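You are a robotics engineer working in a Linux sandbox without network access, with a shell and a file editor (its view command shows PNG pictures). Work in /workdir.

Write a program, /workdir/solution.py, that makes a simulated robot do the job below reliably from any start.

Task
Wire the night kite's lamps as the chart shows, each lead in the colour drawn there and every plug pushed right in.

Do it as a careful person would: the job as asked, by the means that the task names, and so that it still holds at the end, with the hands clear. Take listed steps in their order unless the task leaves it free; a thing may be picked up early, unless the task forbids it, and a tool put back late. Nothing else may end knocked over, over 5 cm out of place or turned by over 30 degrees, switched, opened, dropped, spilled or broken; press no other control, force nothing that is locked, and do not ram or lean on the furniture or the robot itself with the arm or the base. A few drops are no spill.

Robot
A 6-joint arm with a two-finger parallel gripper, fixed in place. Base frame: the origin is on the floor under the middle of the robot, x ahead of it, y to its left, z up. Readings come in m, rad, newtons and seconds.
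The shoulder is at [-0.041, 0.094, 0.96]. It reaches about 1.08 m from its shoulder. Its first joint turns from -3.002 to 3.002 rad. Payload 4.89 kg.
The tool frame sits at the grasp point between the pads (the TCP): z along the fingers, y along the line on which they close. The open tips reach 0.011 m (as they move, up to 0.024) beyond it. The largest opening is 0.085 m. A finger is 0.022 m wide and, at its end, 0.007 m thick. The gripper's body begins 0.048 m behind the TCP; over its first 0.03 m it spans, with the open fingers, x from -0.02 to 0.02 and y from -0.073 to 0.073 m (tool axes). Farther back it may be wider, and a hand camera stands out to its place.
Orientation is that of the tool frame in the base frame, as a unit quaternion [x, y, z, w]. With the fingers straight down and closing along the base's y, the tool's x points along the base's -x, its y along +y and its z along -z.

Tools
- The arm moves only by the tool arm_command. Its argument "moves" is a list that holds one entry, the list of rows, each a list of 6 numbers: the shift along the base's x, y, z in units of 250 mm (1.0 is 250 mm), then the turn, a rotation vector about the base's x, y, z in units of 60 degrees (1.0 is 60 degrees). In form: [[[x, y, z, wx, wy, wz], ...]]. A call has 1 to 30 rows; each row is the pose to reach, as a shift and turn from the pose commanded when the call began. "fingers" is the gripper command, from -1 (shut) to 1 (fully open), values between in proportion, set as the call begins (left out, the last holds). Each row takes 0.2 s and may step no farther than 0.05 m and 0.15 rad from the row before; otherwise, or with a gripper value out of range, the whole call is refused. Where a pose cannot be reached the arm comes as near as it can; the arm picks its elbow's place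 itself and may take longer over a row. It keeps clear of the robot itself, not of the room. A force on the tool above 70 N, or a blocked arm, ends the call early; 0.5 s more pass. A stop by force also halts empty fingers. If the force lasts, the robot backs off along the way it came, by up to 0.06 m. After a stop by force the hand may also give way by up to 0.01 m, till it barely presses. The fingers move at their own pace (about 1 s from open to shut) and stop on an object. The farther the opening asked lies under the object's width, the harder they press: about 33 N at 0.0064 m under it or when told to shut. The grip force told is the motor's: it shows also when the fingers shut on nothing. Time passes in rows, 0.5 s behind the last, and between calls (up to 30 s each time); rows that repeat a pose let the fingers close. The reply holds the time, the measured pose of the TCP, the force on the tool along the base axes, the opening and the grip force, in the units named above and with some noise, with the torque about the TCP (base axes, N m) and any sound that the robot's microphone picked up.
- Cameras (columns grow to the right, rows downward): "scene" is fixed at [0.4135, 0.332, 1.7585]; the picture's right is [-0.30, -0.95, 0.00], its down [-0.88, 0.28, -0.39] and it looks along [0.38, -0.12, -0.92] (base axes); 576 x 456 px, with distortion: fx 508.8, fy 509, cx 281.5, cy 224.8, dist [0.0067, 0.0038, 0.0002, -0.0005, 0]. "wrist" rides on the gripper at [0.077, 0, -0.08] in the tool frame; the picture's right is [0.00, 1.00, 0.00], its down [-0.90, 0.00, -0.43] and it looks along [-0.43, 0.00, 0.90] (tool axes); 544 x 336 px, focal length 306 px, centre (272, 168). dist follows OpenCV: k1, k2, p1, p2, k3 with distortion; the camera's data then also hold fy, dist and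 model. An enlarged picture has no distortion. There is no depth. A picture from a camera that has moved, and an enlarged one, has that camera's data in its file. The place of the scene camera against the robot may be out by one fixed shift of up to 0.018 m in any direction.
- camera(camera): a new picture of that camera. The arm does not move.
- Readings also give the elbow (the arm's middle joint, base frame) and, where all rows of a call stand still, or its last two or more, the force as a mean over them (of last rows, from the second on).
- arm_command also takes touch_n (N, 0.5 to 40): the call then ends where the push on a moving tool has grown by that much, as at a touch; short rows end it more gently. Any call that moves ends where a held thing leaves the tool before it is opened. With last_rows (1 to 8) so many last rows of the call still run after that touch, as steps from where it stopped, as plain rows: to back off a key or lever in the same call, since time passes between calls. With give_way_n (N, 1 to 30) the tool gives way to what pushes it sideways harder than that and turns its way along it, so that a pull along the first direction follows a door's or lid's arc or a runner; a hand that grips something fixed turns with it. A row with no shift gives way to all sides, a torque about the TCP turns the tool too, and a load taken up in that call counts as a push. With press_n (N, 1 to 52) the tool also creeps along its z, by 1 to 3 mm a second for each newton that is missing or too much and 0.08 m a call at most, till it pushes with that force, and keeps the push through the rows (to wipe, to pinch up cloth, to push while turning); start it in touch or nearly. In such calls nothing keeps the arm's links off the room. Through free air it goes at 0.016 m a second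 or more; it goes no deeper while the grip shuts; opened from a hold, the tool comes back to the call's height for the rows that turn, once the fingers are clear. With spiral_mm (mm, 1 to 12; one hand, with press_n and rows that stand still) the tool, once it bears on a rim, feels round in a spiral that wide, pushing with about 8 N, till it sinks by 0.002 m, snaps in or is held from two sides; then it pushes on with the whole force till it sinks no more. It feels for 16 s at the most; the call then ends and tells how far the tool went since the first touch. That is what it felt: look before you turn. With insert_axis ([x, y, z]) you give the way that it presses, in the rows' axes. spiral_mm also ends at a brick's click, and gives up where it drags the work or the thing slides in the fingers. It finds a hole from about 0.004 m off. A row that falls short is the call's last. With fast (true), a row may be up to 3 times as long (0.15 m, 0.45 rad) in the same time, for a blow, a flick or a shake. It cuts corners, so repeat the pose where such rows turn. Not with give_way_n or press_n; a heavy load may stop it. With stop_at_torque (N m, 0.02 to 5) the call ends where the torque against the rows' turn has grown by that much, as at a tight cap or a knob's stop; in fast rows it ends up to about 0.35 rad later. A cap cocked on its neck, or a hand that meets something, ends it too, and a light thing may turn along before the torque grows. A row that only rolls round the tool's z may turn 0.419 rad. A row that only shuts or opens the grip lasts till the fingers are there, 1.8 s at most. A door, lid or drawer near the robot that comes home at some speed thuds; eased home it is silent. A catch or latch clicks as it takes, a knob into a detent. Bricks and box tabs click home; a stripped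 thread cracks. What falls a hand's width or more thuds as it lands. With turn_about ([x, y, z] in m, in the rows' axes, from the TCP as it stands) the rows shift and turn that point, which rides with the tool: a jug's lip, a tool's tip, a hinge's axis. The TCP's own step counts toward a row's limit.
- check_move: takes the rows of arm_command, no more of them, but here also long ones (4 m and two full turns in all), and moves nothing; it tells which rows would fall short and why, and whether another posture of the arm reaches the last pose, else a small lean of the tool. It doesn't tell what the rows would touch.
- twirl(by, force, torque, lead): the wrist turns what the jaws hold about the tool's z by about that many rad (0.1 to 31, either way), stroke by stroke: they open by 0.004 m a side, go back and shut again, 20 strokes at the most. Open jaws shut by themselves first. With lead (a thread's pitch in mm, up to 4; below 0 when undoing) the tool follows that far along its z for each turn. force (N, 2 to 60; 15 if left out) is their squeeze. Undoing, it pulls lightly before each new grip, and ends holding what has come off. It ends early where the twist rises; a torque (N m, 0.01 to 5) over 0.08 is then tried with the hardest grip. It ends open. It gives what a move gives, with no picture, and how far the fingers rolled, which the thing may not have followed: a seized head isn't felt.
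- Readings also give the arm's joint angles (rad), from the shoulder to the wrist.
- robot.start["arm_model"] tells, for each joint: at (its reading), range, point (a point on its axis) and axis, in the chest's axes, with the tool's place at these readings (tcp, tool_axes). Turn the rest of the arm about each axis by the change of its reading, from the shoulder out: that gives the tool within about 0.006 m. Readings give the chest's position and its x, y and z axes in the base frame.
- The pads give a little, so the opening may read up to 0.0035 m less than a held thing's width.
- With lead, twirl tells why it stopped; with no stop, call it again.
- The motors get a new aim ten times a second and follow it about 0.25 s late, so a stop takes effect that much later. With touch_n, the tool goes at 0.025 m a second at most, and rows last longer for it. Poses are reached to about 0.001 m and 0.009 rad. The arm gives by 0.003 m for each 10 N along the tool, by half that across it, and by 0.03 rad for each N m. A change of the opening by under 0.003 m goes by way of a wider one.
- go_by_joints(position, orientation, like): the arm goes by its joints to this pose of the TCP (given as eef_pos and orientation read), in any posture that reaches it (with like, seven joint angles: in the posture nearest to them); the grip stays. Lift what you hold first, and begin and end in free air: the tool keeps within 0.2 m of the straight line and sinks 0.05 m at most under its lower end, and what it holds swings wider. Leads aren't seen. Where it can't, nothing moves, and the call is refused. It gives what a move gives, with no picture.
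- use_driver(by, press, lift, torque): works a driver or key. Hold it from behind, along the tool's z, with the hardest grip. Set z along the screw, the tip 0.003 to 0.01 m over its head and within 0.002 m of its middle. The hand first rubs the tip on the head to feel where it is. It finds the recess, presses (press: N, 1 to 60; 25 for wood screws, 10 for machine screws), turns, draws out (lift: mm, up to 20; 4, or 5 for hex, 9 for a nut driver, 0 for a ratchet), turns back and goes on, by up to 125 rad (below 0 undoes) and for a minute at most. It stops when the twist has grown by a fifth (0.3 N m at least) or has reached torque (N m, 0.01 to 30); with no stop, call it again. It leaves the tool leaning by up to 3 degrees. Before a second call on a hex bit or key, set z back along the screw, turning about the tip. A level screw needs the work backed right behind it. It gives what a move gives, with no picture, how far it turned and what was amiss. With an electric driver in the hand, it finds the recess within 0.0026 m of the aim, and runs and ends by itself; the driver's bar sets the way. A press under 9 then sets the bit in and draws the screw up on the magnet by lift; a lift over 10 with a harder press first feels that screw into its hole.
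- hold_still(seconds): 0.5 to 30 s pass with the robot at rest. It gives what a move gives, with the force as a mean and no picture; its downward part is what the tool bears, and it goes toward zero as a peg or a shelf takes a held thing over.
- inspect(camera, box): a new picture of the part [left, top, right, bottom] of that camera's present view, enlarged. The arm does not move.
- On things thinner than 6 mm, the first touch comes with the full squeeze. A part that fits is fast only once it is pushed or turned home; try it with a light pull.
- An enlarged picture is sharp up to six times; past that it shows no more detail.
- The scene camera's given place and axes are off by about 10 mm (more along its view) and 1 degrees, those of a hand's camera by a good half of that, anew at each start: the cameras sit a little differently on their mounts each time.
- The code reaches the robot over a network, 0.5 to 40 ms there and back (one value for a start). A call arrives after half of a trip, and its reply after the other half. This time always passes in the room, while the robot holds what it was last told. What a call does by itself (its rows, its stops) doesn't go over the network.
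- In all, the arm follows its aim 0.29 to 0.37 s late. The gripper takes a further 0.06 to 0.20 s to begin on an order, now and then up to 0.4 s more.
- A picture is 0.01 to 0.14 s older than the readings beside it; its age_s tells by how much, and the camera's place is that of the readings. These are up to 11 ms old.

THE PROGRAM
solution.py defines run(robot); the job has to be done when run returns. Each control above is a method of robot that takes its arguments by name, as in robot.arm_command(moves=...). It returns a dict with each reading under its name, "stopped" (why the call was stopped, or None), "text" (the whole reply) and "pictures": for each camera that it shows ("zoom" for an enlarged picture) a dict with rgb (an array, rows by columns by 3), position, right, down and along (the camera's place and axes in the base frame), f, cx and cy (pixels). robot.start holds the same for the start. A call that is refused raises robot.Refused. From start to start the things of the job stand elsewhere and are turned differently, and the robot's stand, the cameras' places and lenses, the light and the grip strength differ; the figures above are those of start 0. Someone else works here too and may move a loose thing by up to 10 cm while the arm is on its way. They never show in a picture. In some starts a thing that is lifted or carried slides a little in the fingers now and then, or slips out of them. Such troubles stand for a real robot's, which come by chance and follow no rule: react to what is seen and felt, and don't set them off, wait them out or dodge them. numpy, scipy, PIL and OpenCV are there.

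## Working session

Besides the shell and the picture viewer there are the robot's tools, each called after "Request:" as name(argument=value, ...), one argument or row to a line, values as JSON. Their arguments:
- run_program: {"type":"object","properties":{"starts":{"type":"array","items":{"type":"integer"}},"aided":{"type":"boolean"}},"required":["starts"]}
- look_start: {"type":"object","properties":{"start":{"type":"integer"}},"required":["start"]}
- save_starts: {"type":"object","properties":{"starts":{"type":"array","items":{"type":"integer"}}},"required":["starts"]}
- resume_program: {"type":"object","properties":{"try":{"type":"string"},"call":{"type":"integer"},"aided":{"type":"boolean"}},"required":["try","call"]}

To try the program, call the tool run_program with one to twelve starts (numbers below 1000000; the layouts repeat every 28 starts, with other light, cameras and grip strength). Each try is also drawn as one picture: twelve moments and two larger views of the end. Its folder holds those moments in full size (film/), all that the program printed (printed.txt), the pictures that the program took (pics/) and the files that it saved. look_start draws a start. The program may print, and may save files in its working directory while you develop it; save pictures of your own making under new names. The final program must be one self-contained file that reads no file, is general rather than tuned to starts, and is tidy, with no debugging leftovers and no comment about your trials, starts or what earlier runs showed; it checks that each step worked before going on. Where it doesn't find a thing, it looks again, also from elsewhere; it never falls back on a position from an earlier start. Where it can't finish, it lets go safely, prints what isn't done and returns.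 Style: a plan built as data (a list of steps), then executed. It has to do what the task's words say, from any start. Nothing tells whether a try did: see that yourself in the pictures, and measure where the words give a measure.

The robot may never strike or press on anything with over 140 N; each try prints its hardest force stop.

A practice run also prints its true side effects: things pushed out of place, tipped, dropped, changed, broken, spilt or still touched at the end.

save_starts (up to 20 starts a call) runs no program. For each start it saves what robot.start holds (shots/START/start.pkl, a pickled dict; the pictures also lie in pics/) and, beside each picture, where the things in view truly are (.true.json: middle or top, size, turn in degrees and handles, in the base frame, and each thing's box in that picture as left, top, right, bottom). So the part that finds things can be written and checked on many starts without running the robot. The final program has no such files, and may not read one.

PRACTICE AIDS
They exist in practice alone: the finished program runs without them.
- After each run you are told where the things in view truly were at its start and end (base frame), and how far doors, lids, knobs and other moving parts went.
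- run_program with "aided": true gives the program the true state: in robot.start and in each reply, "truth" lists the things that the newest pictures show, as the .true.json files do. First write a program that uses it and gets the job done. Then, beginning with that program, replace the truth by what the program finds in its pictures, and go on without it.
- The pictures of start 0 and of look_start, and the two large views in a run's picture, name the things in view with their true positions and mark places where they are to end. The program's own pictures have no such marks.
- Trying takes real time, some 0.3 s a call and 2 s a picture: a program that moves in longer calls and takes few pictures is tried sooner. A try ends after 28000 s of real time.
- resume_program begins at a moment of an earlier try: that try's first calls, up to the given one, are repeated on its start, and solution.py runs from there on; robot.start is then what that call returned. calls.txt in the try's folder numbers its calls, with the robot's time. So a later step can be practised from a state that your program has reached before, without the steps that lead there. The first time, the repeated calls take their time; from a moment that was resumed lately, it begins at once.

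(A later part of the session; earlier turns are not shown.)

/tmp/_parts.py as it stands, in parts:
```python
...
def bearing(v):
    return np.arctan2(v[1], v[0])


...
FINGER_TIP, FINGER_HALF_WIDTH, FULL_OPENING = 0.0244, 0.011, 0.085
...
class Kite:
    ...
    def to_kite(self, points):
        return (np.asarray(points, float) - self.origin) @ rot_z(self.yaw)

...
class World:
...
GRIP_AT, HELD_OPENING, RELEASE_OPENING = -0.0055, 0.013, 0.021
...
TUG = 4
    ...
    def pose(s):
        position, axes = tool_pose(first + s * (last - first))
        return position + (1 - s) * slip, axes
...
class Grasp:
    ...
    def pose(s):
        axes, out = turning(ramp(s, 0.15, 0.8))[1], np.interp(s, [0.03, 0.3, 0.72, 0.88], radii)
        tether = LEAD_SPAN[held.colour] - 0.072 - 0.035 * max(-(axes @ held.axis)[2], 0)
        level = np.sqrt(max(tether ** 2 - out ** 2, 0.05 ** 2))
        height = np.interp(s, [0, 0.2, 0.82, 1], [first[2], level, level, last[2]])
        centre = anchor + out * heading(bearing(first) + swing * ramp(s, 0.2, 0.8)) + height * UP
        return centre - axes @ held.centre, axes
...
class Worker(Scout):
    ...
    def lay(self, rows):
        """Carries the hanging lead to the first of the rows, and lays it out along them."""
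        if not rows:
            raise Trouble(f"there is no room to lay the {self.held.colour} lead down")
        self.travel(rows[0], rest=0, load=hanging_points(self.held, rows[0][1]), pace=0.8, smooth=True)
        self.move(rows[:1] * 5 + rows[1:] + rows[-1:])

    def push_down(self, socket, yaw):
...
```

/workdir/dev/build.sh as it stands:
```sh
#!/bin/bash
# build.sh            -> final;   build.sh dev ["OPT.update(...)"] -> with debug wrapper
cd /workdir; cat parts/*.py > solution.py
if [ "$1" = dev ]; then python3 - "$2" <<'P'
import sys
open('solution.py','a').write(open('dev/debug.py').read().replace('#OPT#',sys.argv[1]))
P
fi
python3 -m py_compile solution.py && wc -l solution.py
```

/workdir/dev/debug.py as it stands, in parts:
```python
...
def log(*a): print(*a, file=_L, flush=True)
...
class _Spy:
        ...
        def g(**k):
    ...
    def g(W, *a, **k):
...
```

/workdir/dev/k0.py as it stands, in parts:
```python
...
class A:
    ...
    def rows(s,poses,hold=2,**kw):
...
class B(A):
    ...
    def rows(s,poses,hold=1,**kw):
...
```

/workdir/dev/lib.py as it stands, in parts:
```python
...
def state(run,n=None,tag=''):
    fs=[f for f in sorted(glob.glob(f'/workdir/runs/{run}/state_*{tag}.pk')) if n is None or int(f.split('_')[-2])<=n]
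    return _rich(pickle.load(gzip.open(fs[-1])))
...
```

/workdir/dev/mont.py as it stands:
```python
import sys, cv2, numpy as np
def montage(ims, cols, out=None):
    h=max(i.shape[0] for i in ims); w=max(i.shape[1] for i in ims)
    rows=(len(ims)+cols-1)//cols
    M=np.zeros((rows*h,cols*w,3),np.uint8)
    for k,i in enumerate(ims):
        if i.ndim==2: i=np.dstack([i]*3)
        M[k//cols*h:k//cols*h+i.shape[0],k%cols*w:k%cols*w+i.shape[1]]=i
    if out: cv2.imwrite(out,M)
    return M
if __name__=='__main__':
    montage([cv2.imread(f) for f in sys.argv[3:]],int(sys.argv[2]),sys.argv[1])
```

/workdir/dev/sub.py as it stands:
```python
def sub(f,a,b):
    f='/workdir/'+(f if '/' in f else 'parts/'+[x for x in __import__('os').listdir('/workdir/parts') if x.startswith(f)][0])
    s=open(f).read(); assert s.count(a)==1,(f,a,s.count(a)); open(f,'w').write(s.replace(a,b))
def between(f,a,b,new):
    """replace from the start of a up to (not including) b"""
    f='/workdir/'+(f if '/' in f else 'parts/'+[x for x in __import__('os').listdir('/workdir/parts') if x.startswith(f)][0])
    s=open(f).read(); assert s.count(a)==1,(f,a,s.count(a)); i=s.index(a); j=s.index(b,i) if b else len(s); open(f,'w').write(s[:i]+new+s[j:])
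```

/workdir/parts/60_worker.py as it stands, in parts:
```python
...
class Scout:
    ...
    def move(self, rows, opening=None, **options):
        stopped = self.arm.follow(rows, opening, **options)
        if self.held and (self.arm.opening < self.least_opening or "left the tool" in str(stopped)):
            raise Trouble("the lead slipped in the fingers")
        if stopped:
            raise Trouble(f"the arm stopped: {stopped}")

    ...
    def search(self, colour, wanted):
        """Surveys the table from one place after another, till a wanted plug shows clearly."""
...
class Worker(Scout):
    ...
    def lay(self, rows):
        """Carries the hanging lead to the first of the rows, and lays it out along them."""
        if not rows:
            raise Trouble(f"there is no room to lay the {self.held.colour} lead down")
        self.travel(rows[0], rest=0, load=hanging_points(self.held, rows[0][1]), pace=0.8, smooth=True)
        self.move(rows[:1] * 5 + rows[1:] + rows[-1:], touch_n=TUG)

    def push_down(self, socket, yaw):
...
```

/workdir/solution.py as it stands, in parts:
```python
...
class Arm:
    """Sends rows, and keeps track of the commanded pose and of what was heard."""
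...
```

```bash
cd /workdir && sed -n '/#313 look_closely/,$p' runs/026_start58/log.txt | cut -c1-150 | head -24; grep -n "right IN" runs/026_start58/log.txt | cut -c1-140; grep -B4 -A8 "#216 pick" runs/026_start39/log.txt | cut -c1-170; cat dev/crop.py; cat dev/lib.py; ls runs/026_start39 | tr '\n' ' '
```

```text
   #313 look_closely -> green [46.8 -163.7 11.8] az-70 el-27 m0.90 err ? moved along [-41.3] aside [19.5] daz-40
   #318 pick -> phi40 yaw110 open25 cost3.4 w0.0131 grip43.0
   #321 in hand err ?
   #322 push_home -> right tip IN yaw70 off [-0.1 -0.1 -0.6]
   #328 look_at_seat -> right tip IN rise 0.2 err ?
#328 t1038 r1387 check_all all
   #332 look_at_seat -> POWER rise -0.2 err [-1.3 -0.0 -0.7]
   #333 look_at_seat -> A rise -0.6 err [-0.2 -0.0 0.3]
   #335 look_at_seat -> B rise -0.2 err [-0.2 -0.0 0.3]
   #336 look_at_seat -> C rise -0.4 err [-0.1 -0.0 0.3]
   #337 look_at_seat -> BATTERY rise 0.2 err [-0.2 -0.3 0.3]
   #338 look_at_seat -> nose IN rise 0.0 err [-0.2 -0.8 0.3]
   #340 look_at_seat -> left IN rise -0.4 err [-0.4 -0.2 0.3]
   #343 look_at_seat -> left OUT rise -0.4 err [-0.6 -0.2 0.3]
   #344 look_at_seat -> left tip IN rise 0.0 err [-0.7 -0.3 0.3]
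   #349 look_at_seat -> right IN rise 2.9 err [1.0 0.8 -4.7]
#349 t1059 r1412 grasp_standing ('right IN', np.float64(0.0029000000000000033))
      #354 heard=None row 6: touch F=[0.5, -0.2, 1.0] w=0.0129 
   #358 look_at_seat -> right OUT rise 0.0 err ?
   #359 look_at_seat -> right tip IN rise 0.0 err ?
#359 t1076 r1429 check_all all
   #362 look_at_seat -> POWER rise 0.4 err [-1.3 -0.0 -0.7]
   #367 look_at_seat -> A rise -0.2 err [-0.2 -0.0 0.3]
   #372 look_at_seat -> B rise -0.6 err [-0.2 -0.0 0.3]
28:#97 t280 r413 wire ('white', 'B', 'right IN')
43:   #157 push_home -> right IN yaw70 off [0.1 -0.0 -0.2]
44:   #161 look_at_seat -> right IN rise -0.4 err [0.0 -0.2 0.3]
102:   #349 look_at_seat -> right IN rise 2.9 err [1.0 0.8 -4.7]
103:#349 t1059 r1412 grasp_standing ('right IN', np.float64(0.0029000000000000033))
117:   #388 look_at_seat -> right IN rise 0.0 err [0.0 -0.2 0.3]
   #199 in hand err [0.3 -0.1 -0.4]
   #200 push_home -> left OUT yaw-20 off [-0.1 0.4 -0.2]
   #203 plug_first_end -> landed [-92.0 -29.3 4.7]
   #211 look_closely -> green [4.7 145.8 11.5] az86 el-22 m0.91 err [-0.0 -0.5 0.2] moved along [-92.4] aside [-29.7] daz41
!! #216 pick: the grasp missed: the fingers shut to 0.1 mm
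#217 t662 r928 recover held=False anchor=None w=0.0001
#220 t666 r934 wire ('green', 'left OUT', 'left tip IN')
   #225 survey -> g[-3.0 170.5] g[70.9 331.0] g[37.5 358.0]
   #229 look_closely -> green [-3.4 170.4 8.2] az66 el-7 m0.90 err [-0.1 0.1 -0.0] moved along [-0.2] aside [0.3] daz-0
   #235 pick -> phi49 yaw-132 open33 cost16.6 w0.0126 grip44.4
   #238 in hand err [-0.0 -0.2 1.4]
   #239 push_home -> left tip IN yaw-80 off [0.0 0.1 1.6]
   #245 look_at_seat -> left tip IN rise 0.0 err [0.3 -0.2 0.3]
import sys,cv2,glob; sys.path.insert(0,'/workdir/dev')
from mont import montage
# crop.py RUN n n n ... : central crops of snaps (or g<n> for grips / p<n> for wrist picture of call n)
exec(open('/workdir/dev/lib.py').read())
ims=[]; run=None
for a in sys.argv[1:]:
    if 'start' in a: run=a; R=None; continue
    if a[0]=='p':
        R=R or Run(run); im=cv2.resize(R.pic(int(a[1:]))['rgb'][...,::-1],(440,272),interpolation=cv2.INTER_AREA)
    else:
        f=glob.glob(f'/workdir/runs/{run}/snap_{int(a):03d}_*')[0]; im=cv2.imread(f)
        im=cv2.resize(im[140:340,125:450],(440,272),interpolation=cv2.INTER_CUBIC) if 'trouble' in f else im[95:367,70:510]
    im=im.copy(); cv2.putText(im,a,(4,16),0,.55,(255,0,255),2); ims.append(im)
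montage(ims,min(3,len(ims)),'/workdir/v/a.png')
import glob,pickle,json,sys,time
sys.path.insert(0,'/workdir/dev')
from mont import montage
src=''.join(open(f).read() for f in sorted(glob.glob('/workdir/parts/*.py')))
open('/tmp/_parts.py','w').write(src)
exec(compile(src,'/tmp/_parts.py','exec'))
np.set_printoptions(precision=4,suppress=True,linewidth=150)
STARTS=(0,9,11,15,16,23,25)
def load(s):
    d=pickle.load(open(f'/workdir/runs/012_start{s}/data.pkl','rb'))
    e=Eyes.__new__(Eyes); e.mount_error=d['mount']; e.gains=np.ones(3); e.gains=white_balance(e.view(Shot(**d['cal'][0])))
    return d,e,Kite(*d['kite'])
def truth(s):
    t=json.load(open(f'/workdir/shots/{s%28}/pics/000_scene.true.json'))
    return t['things']

def draw_plug(im,v,p,col=(255,0,255),k=1):
    side=unit(np.cross(p.axis,p.centre-v.position))
    pts=[p.at(s)+r*side for s,r in [(.013,.0065),(-.013,.0065),(-.013,-.0065),(.013,-.0065),(.013,0),(.023,0),(.013,0)]]
    cv2.polylines(im,[np.int32(((v.project(np.array(pts))+.5)*k-.5)*16)],True,col,1,cv2.LINE_AA,4)
def load13(s):
    d=pickle.load(open(f'/workdir/runs/013_start{s}/data.pkl','rb'))
    e=Eyes.__new__(Eyes); e.mount_error=d['mount']; e.gains=np.ones(3); e.gains=white_balance(e.view(Shot(**d['cal'][0])))
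    return d,e,Kite(*d['kite'])
import gzip,os,re
_d=open('/workdir/dev/debug.py').read(); exec(_d[_d.index('def _rich'):_d.index('VIEWS = []')])
def state(run,n=None,tag=''):
    fs=[f for f in sorted(glob.glob(f'/workdir/runs/{run}/state_*{tag}.pk')) if n is None or int(f.split('_')[-2])<=n]
    return _rich(pickle.load(gzip.open(fs[-1])))
class Run:
    """views of a run's pictures, by call number"""
    def __init__(s,run):
        s.run=run; st=state(run); s.e=Eyes.__new__(Eyes); s.e.mount_error,s.e.gains=st['mount'],st['gains']; s.kite=st['worker']['world'].kite
        s.log=open(f'/workdir/runs/{run}/log.txt').read(); s.meta={}
        f=f'/workdir/runs/{run}/shots.pk'
        if os.path.exists(f): s.meta=pickle.load(open(f,'rb'))
        else:
            f=sorted(glob.glob(f'/workdir/runs/{run}/grip_*'))[0]; v=_rich(pickle.load(gzip.open(f)))[0]; p=s.pic(int(f[-6:-3]))
            s.off=v.tool[0]-(np.array(p['position'])-camera_axes(p)@CAMERA_AXES.T@CAMERA_AT)
    def pic(s,n):
        ns=[int(l.split()[0]) for l in open(f'/workdir/runs/{s.run}/calls.txt') if l.split()[-1] in('inspect','camera')]
        fs=sorted(glob.glob(f'/workdir/runs/{s.run}/pics/*.png'),key=lambda f:int(os.path.basename(f).split('_')[0]))[2:]; assert len(fs)==len(ns),(len(fs),len(ns))
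        f=fs[ns.index(n)]; p=json.load(open(f[:-3]+'json')); p['rgb']=cv2.imread(f)[...,::-1]; return p
    def view(s,n,opening=.021):
        p=s.pic(n)
        if s.meta: return s.e.view(Shot(p,*s.meta[n]))
        return s.e.view(Shot(p,np.array(p['position'])-camera_axes(p)@CAMERA_AXES.T@CAMERA_AT+s.off,opening))
def wide(R,n):
    ps=[R.pic(k) for k in range(n-3,n+1)]
    return R.e.view(Shot({**ps[0],'rgb':np.vstack([np.hstack([p['rgb'] for p in r]) for r in (ps[:2],ps[2:])])},*R.meta[n-3]))
calls.txt film film.png grip_037.pk grip_054.pk grip_078.pk grip_094.pk grip_118.pk grip_135.pk grip_159.pk grip_175.pk grip_199.pk grip_238.pk grip_283.pk grip_303.pk log.txt pics printed.txt shots.pk snap_041_letgo.jpg snap_058_letgo.jpg snap_082_letgo.jpg snap_098_letgo.jpg snap_122_letgo.jpg snap_139_letgo.jpg snap_163_letgo.jpg snap_179_letgo.jpg snap_203_letgo.jpg snap_217_trouble.jpg snap_220_letgo.jpg snap_242_letgo.jpg snap_265_letgo.jpg snap_287_letgo.jpg snap_307_letgo.jpg snap_331_end.jpg solution.py state_017_wire.pk state_059_wire.pk state_099_wire.pk state_140_wire.pk state_180_wire.pk state_216_trouble.pk state_220_wire.pk state_245_wire.pk state_308_check.pk 
```

```bash
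cd /workdir && sed -n '/left tip IN rise/,/#328 look_at/p' runs/026_start58/log.txt | cut -c1-150 | head -30; ls runs/026_start58 | grep snap | tail -6 | tr '\n' ' '; sed -n '208,217p' runs/026_start39/calls.txt | cut -c1-60 | tr '\n' ';'; sed -n '344,350p' runs/026_start58/calls.txt | cut -c1-60 | tr '\n' ';'; python3 dev/crop.py 026_start39 p211 p213 217 026_start58 308 326 p349
```

```text
   #266 look_at_seat -> left tip IN rise -0.6 err [-0.7 -0.3 0.3]
#266 t840 r1152 wire ('green', 'right OUT', 'right tip IN')
   #271 survey -> g[68.3 290.5] g[45.3 304.6]
   #275 look_closely -> green [68.4 289.9 6.5] az-121 el0 m0.91 err ? moved along [0.4] aside [0.5] daz0
   #280 pick -> phi-140 yaw-81 open41 cost17.2 w0.0136 grip42.1
#280 t875 r1200 put_aside 
   #291 survey -> g[68.7 229.3] g[152.0 391.6]
   #295 look_closely -> green [152.4 391.0 6.5] az89 el0 m0.92 err ? moved along [-0.6] aside [-0.4] daz0
   #300 pick -> phi40 yaw-91 open25 cost0.9 w0.0131 grip42.4
   layout right OUT yaw30 way-30 cost8.2
   #305 in hand err ?
   #306 push_home -> right OUT yaw30 off [-0.5 0.3 -0.5]
   #309 plug_first_end -> landed [-276.2 218.3 28.7]
   #313 look_closely -> green [46.8 -163.7 11.8] az-70 el-27 m0.90 err ? moved along [-41.3] aside [19.5] daz-40
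   #318 pick -> phi40 yaw110 open25 cost3.4 w0.0131 grip43.0
   #321 in hand err ?
   #322 push_home -> right tip IN yaw70 off [-0.1 -0.1 -0.6]
   #328 look_at_seat -> right tip IN rise 0.2 err ?
   #344 look_at_seat -> left tip IN rise 0.0 err [-0.7 -0.3 0.3]
   #349 look_at_seat -> right IN rise 2.9 err [1.0 0.8 -4.7]
#349 t1059 r1412 grasp_standing ('right IN', np.float64(0.0029000000000000033))
      #354 heard=None row 6: touch F=[0.5, -0.2, 1.0] w=0.0129 
   #358 look_at_seat -> right OUT rise 0.0 err ?
   #359 look_at_seat -> right tip IN rise 0.0 err ?
#359 t1076 r1429 check_all all
   #362 look_at_seat -> POWER rise 0.4 err [-1.3 -0.0 -0.7]
   #367 look_at_seat -> A rise -0.2 err [-0.2 -0.0 0.3]
   #372 look_at_seat -> B rise -0.6 err [-0.2 -0.0 0.3]
   #373 look_at_seat -> C rise -0.2 err [-0.1 -0.0 0.3]
   #376 look_at_seat -> BATTERY rise -0.2 err [-0.2 -0.3 0.3]
snap_263_letgo.jpg snap_286_letgo.jpg snap_309_letgo.jpg snap_325_letgo.jpg snap_357_letgo.jpg snap_396_end.jpg 208 643.5 s arm_command;209 643.5 s inspect;210 648.2 s arm_command;211 648.2 s inspect;212 657.2 s arm_command;213 657.2 s inspect;214 658.4 s arm_command;215 660.1 s arm_command;216 661.7 s arm_command;217 661.8 s inspect;344 1053.2 s inspect;345 1053.2 s inspect;346 1056.3 s arm_command;347 1056.4 s inspect;348 1058.7 s arm_command;349 1058.7 s inspect;350 1065.8 s arm_command;Traceback (most recent call last):
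  File "/workdir/dev/crop.py", line 11, in <module>
    f=glob.glob(f'/workdir/runs/{run}/snap_{int(a):03d}_*')[0]; im=cv2.imread(f)
      ~~~~~~~~~~~~~~~~~~~~~~~~~~~~~~~~~~~~~~~~~~~~~~~~~~~~~^^^
IndexError: list index out of range
```

```bash
cd /workdir && python3 dev/crop.py 026_start39 p211 p213 217 026_start58 309 325 p349 357 396 p388
```

```text
(no output)
```

View /workdir/v/a.png

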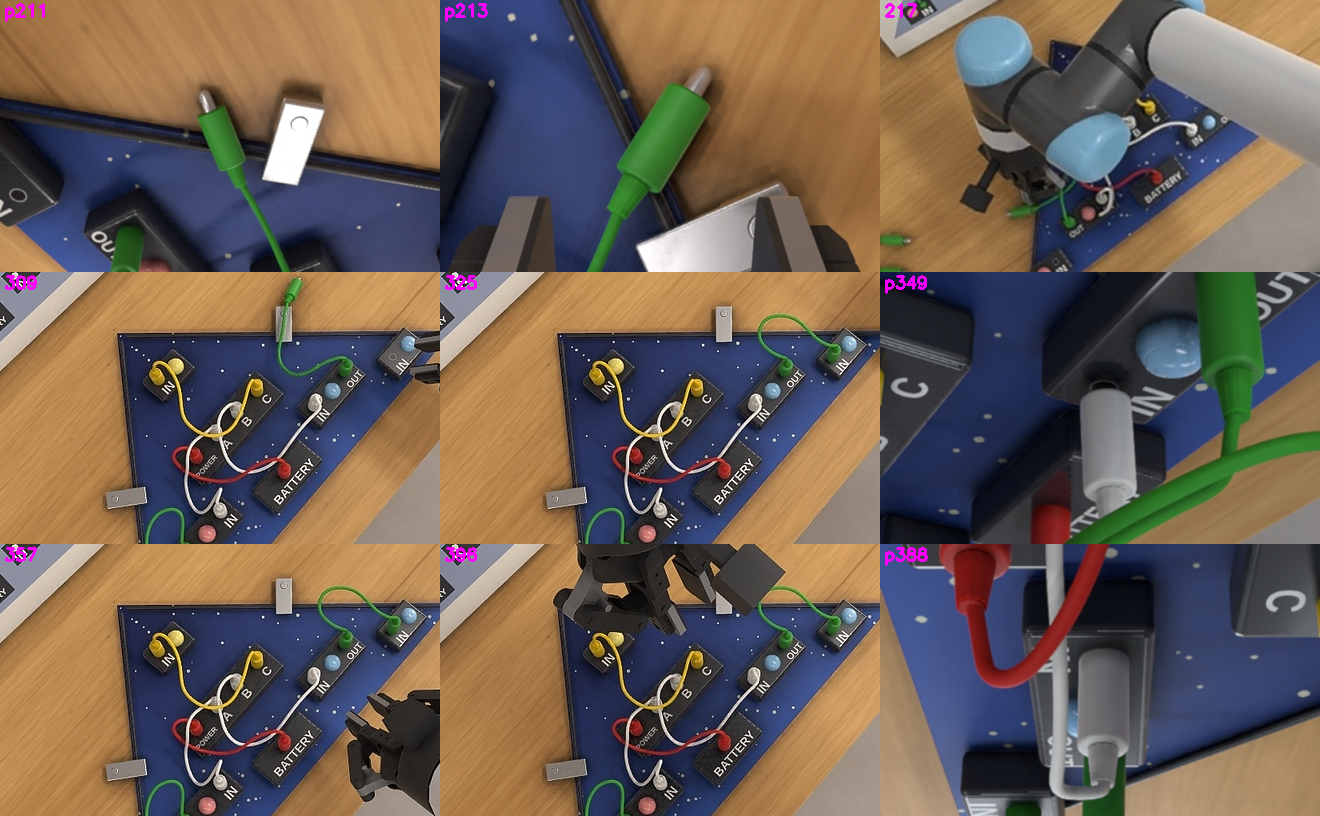

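```bash
cd /workdir
python3 - <<'E'
exec(open('/workdir/dev/sub.py').read())
sub('60', """        self.move(rows[:1] * 5 + rows[1:] + rows[-1:], touch_n=TUG)
""", """        self.move(rows[:1] * 5 + rows[1:] + rows[-1:])
""")
exec(open('/workdir/dev/lib.py').read())
for run in sorted(glob.glob('/workdir/runs/02[0-6]_start*')):
    L=open(run+'/log.txt').read()
    for m in re.finditer(r'!! #(\d+) pick: (.*)',L):
        st=state(os.path.basename(run),int(m[1]),'trouble'); p,g=st['extra']['args']; k=st['worker']['world'].kite; h=g.held
        tip=g.pose[0]+FINGER_TIP*g.pose[1][:,2]
        print(run[-11:],m[1],m[2][-28:],p.colour,(k.to_kite(p.centre)*1000).round(1),'az%.0f el%.0f'%(np.degrees(bearing(p.axis)),np.degrees(np.arcsin(p.axis[2]))),'phi%.0f'%np.degrees(np.arctan2(h.axis[0],h.axis[2])),'skew%.0f'%np.degrees(np.arcsin(p.axis@g.pose[1][:,1])),'open%.0f cost%.1f'%(g.opening*1000,g.cost),'depth',round(1000*float((h.centre+GRIP_AT*h.axis-np.array([FINGER_HALF_WIDTH*-1,0,FINGER_TIP]))@np.cross([0,1,0],h.axis)),1))
E
```

```text
/020_start2 118 is not as it was seen before white [  -7.  -200.3   28.2] az-98 el-21 phi40 skew-0 open25 cost3.7 depth 5.3
/020_start2 136 shut to 16.8 mm, not 13.0 mm white [ -42.8 -191.2    8.9] az-116 el-5 phi40 skew-30 open37 cost8.2 depth 5.3
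021_start10 318 : the fingers shut to 1.7 mm white [49.4 -1.9 12. ] az43 el-1 phi49 skew-20 open33 cost37.9 depth 2.8
021_start10 337  the fingers shut to 10.2 mm white [47.3  8.8 11.4] az47 el1 phi49 skew-20 open33 cost34.6 depth 4.0
021_start12 137 is not as it was seen before yellow [   6.7 -173.4   25.4] az-128 el-20 phi40 skew0 open25 cost6.8 depth 5.3
021_start12 155  the fingers shut to 16.1 mm yellow [  -0.3 -151.2    8.8] az-134 el-10 phi40 skew-10 open29 cost8.7 depth 5.3
021_start12 173  the fingers shut to 15.8 mm yellow [  -0.5 -150.5    8.6] az-131 el-11 phi40 skew-10 open29 cost8.7 depth 5.3
021_start12 332 : the fingers shut to 0.2 mm green [ -6.4 154.8  10.5] az99 el-22 phi45 skew30 open37 cost8.2 depth 5.3
021_start12 350 thing on their way to a lead green [-16.7 182.8   6.5] az81 el-0 phi45 skew-30 open37 cost23.6 depth 4.0
/021_start7 160 is not as it was seen before yellow [  -4.2 -167.4   24.1] az-134 el-19 phi40 skew0 open25 cost6.8 depth 5.3
/021_start7 178  the fingers shut to 15.9 mm yellow [  -1.5 -152.3    8.8] az-134 el-10 phi45 skew-10 open29 cost8.7 depth 5.3
/021_start7 196  the fingers shut to 15.6 mm yellow [  -1.4 -151.5    8.8] az-131 el-10 phi40 skew-10 open29 cost8.7 depth 5.3
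022_start23 87 is not as it was seen before white [184.3  84.1  27.5] az-0 el-21 phi40 skew-10 open29 cost6.7 depth 5.3Traceback (most recent call last):
  File "<stdin>", line 7, in <module>
FileNotFoundError: [Errno 2] No such file or directory: '/workdir/runs/023_start23/log.txt'
```

```bash
cd /workdir && python3 - <<'E'
exec(open('/workdir/dev/lib.py').read())
for run in sorted(glob.glob('/workdir/runs/02[4-6]_start*')):
    L=open(run+'/log.txt').read()
    for m in re.finditer(r'!! #(\d+) pick: (.*)',L):
        st=state(os.path.basename(run),int(m[1]),'trouble'); p,g=st['extra']['args']; k=st['worker']['world'].kite; h=g.held
        print(run[-11:],m[1],m[2][-16:],p.colour,(k.to_kite(p.centre)*1000).round(1),'az%.0f el%.0f'%(np.degrees(bearing(p.axis)),np.degrees(np.arcsin(p.axis[2]))),'phi%.0f'%np.degrees(np.arctan2(h.axis[0],h.axis[2])),'skew%.0f'%np.degrees(np.arcsin(p.axis@g.pose[1][:,1])),'open%.0f cost%.1f'%(g.opening*1000,g.cost),'depth',round(1000*float((h.centre+GRIP_AT*h.axis-np.array([FINGER_HALF_WIDTH*-1,0,FINGER_TIP]))@np.cross([0,1,0],h.axis)),1))
# successes by skew
import collections
C=collections.defaultdict(lambda:[0,0])
for run in sorted(glob.glob('/workdir/runs/02[0-24-6]_start*')):
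    L=open(run+'/log.txt').read().splitlines(); el=None
    for l in L:
        m=re.search(r'look_closely -> \w+ \[(.*?)\] az(\S+) el(\S+)',l)
        if m: el=float(m[3]); az=float(m[2]); z=float(m[1].split()[2])
        m=re.search(r'pick -> phi(\S+) yaw(\S+) open(\d+)',l)
        if m and 30<float(m[1])<52: C[('flat' if abs(el)<4 else 'tilt' if abs(el)<15 else 'steep' if z<16 else 'aloft',int(m[3]))][0]+=1
for k in sorted(C): print(k,C[k][0],end='; ')
E
```

```text
024_start46 117  shut to 15.3 mm white [  57.8 -118.1   10.1] az-103 el-10 phi45 skew-30 open37 cost24.1 depth 4.0
024_start46 205  was seen before white [187.6  47.8  11.9] az-5 el-9 phi40 skew30 open37 cost10.4 depth 5.3
024_start47 88  was seen before white [187.   73.4  29.3] az-3 el-20 phi45 skew30 open37 cost9.4 depth 5.3
024_start47 180  was seen before white [  7.1 194.8  38.6] az100 el-17 phi40 skew0 open25 cost2.6 depth 5.3
025_start79 120  shut to 15.2 mm white [  58.3 -119.2   10.6] az-105 el-11 phi40 skew-30 open37 cost23.6 depth 4.0
026_start23 242 s shut to 0.0 mm green [  3.1 149.6  10.6] az85 el-20 phi45 skew20 open33 cost10.8 depth 5.3
026_start23 291 s shut to 0.6 mm green [ -0.7 153.   10.3] az97 el-17 phi49 skew30 open37 cost8.8 depth 5.3
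026_start39 216 s shut to 0.1 mm green [  4.7 145.8  11.5] az86 el-22 phi49 skew30 open37 cost11.4 depth 4.0
026_start42 380 s shut to 0.3 mm green [  -1.  -151.    10.7] az-101 el-20 phi49 skew-30 open37 cost6.9 depth 5.3
026_start46 50 s shut to 2.1 mm red [ 93.6 158.7   6.5] az73 el0 phi40 skew-0 open25 cost3.9 depth 5.3
026_start56 204 ir way to a lead yellow [172.2 145.5   6.5] az10 el-0 phi40 skew-20 open33 cost12.3 depth 5.3
026_start59 266 s shut to 0.1 mm green [  3.2 147.8  10.4] az93 el-21 phi49 skew30 open37 cost9.2 depth 5.3
026_start60 304 s shut to 0.1 mm green [   4.9 -145.6   11.5] az-87 el-23 phi49 skew-30 open37 cost11.4 depth 4.0
026_start79 268 s shut to 0.0 mm green [  3.9 145.8  10.8] az90 el-23 phi49 skew30 open37 cost9.9 depth 5.3
('flat', 20) 2; ('flat', 24) 2; ('flat', 25) 292; ('flat', 29) 52; ('flat', 32) 1; ('flat', 33) 41; ('flat', 37) 76; ('flat', 41) 1; ('steep', 25) 69; ('steep', 29) 7; ('steep', 32) 1; ('steep', 33) 6; ('steep', 37) 2; ('tilt', 25) 37; ('tilt', 29) 2; ('tilt', 33) 5; ('tilt', 37) 4; 
```

```bash
cd /workdir && cat > dev/exp_slip.py <<'E'

# ======== EXPERIMENT: open the fingers in mid-carry, to try the recovery
import sys, random
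_rng = random.Random(); _seen = Counter()
FAULTS = {("plug_second_end", _rng.randrange(1, 7)): _rng.choice([.25, .5, .7, .9]), (_rng.choice(["hoist", "lay", "travel"]), _rng.randrange(2, 7)): _rng.choice([.5, .7, .9])}
log("faults", FAULTS)
_follow = Arm.follow
def _follow2(s, poses, opening=None, **o):
    f = sys._getframe(1); W = s.robot.W
    phase = f.f_back.f_code.co_name if f.f_code.co_name == "move" else None
    if phase and W and W.held and len(poses) > 6:
        _seen[phase] += 1
        if (phase, _seen[phase]) in FAULTS:
            share = FAULTS[phase, _seen[phase]]; st = _follow(s, poses[:int(share * len(poses))], opening, **o)
            if st: return st
            _follow(s, [s.aim] * 2, 0.03); _follow(s, [s.aim] * 2, 0)
            log(f"!! #{s.robot.n} FAULT {phase} {share} {W.held.colour} anchor={W.anchor}"); return "left the tool"
    return _follow(s, poses, opening, **o)
Arm.follow = _follow2
E
dev/build.sh dev "OPT.update(grips=False, give_up=20)" && cat dev/exp_slip.py >> solution.py && python3 -m py_compile solution.py
```

```text
2001 solution.py
```

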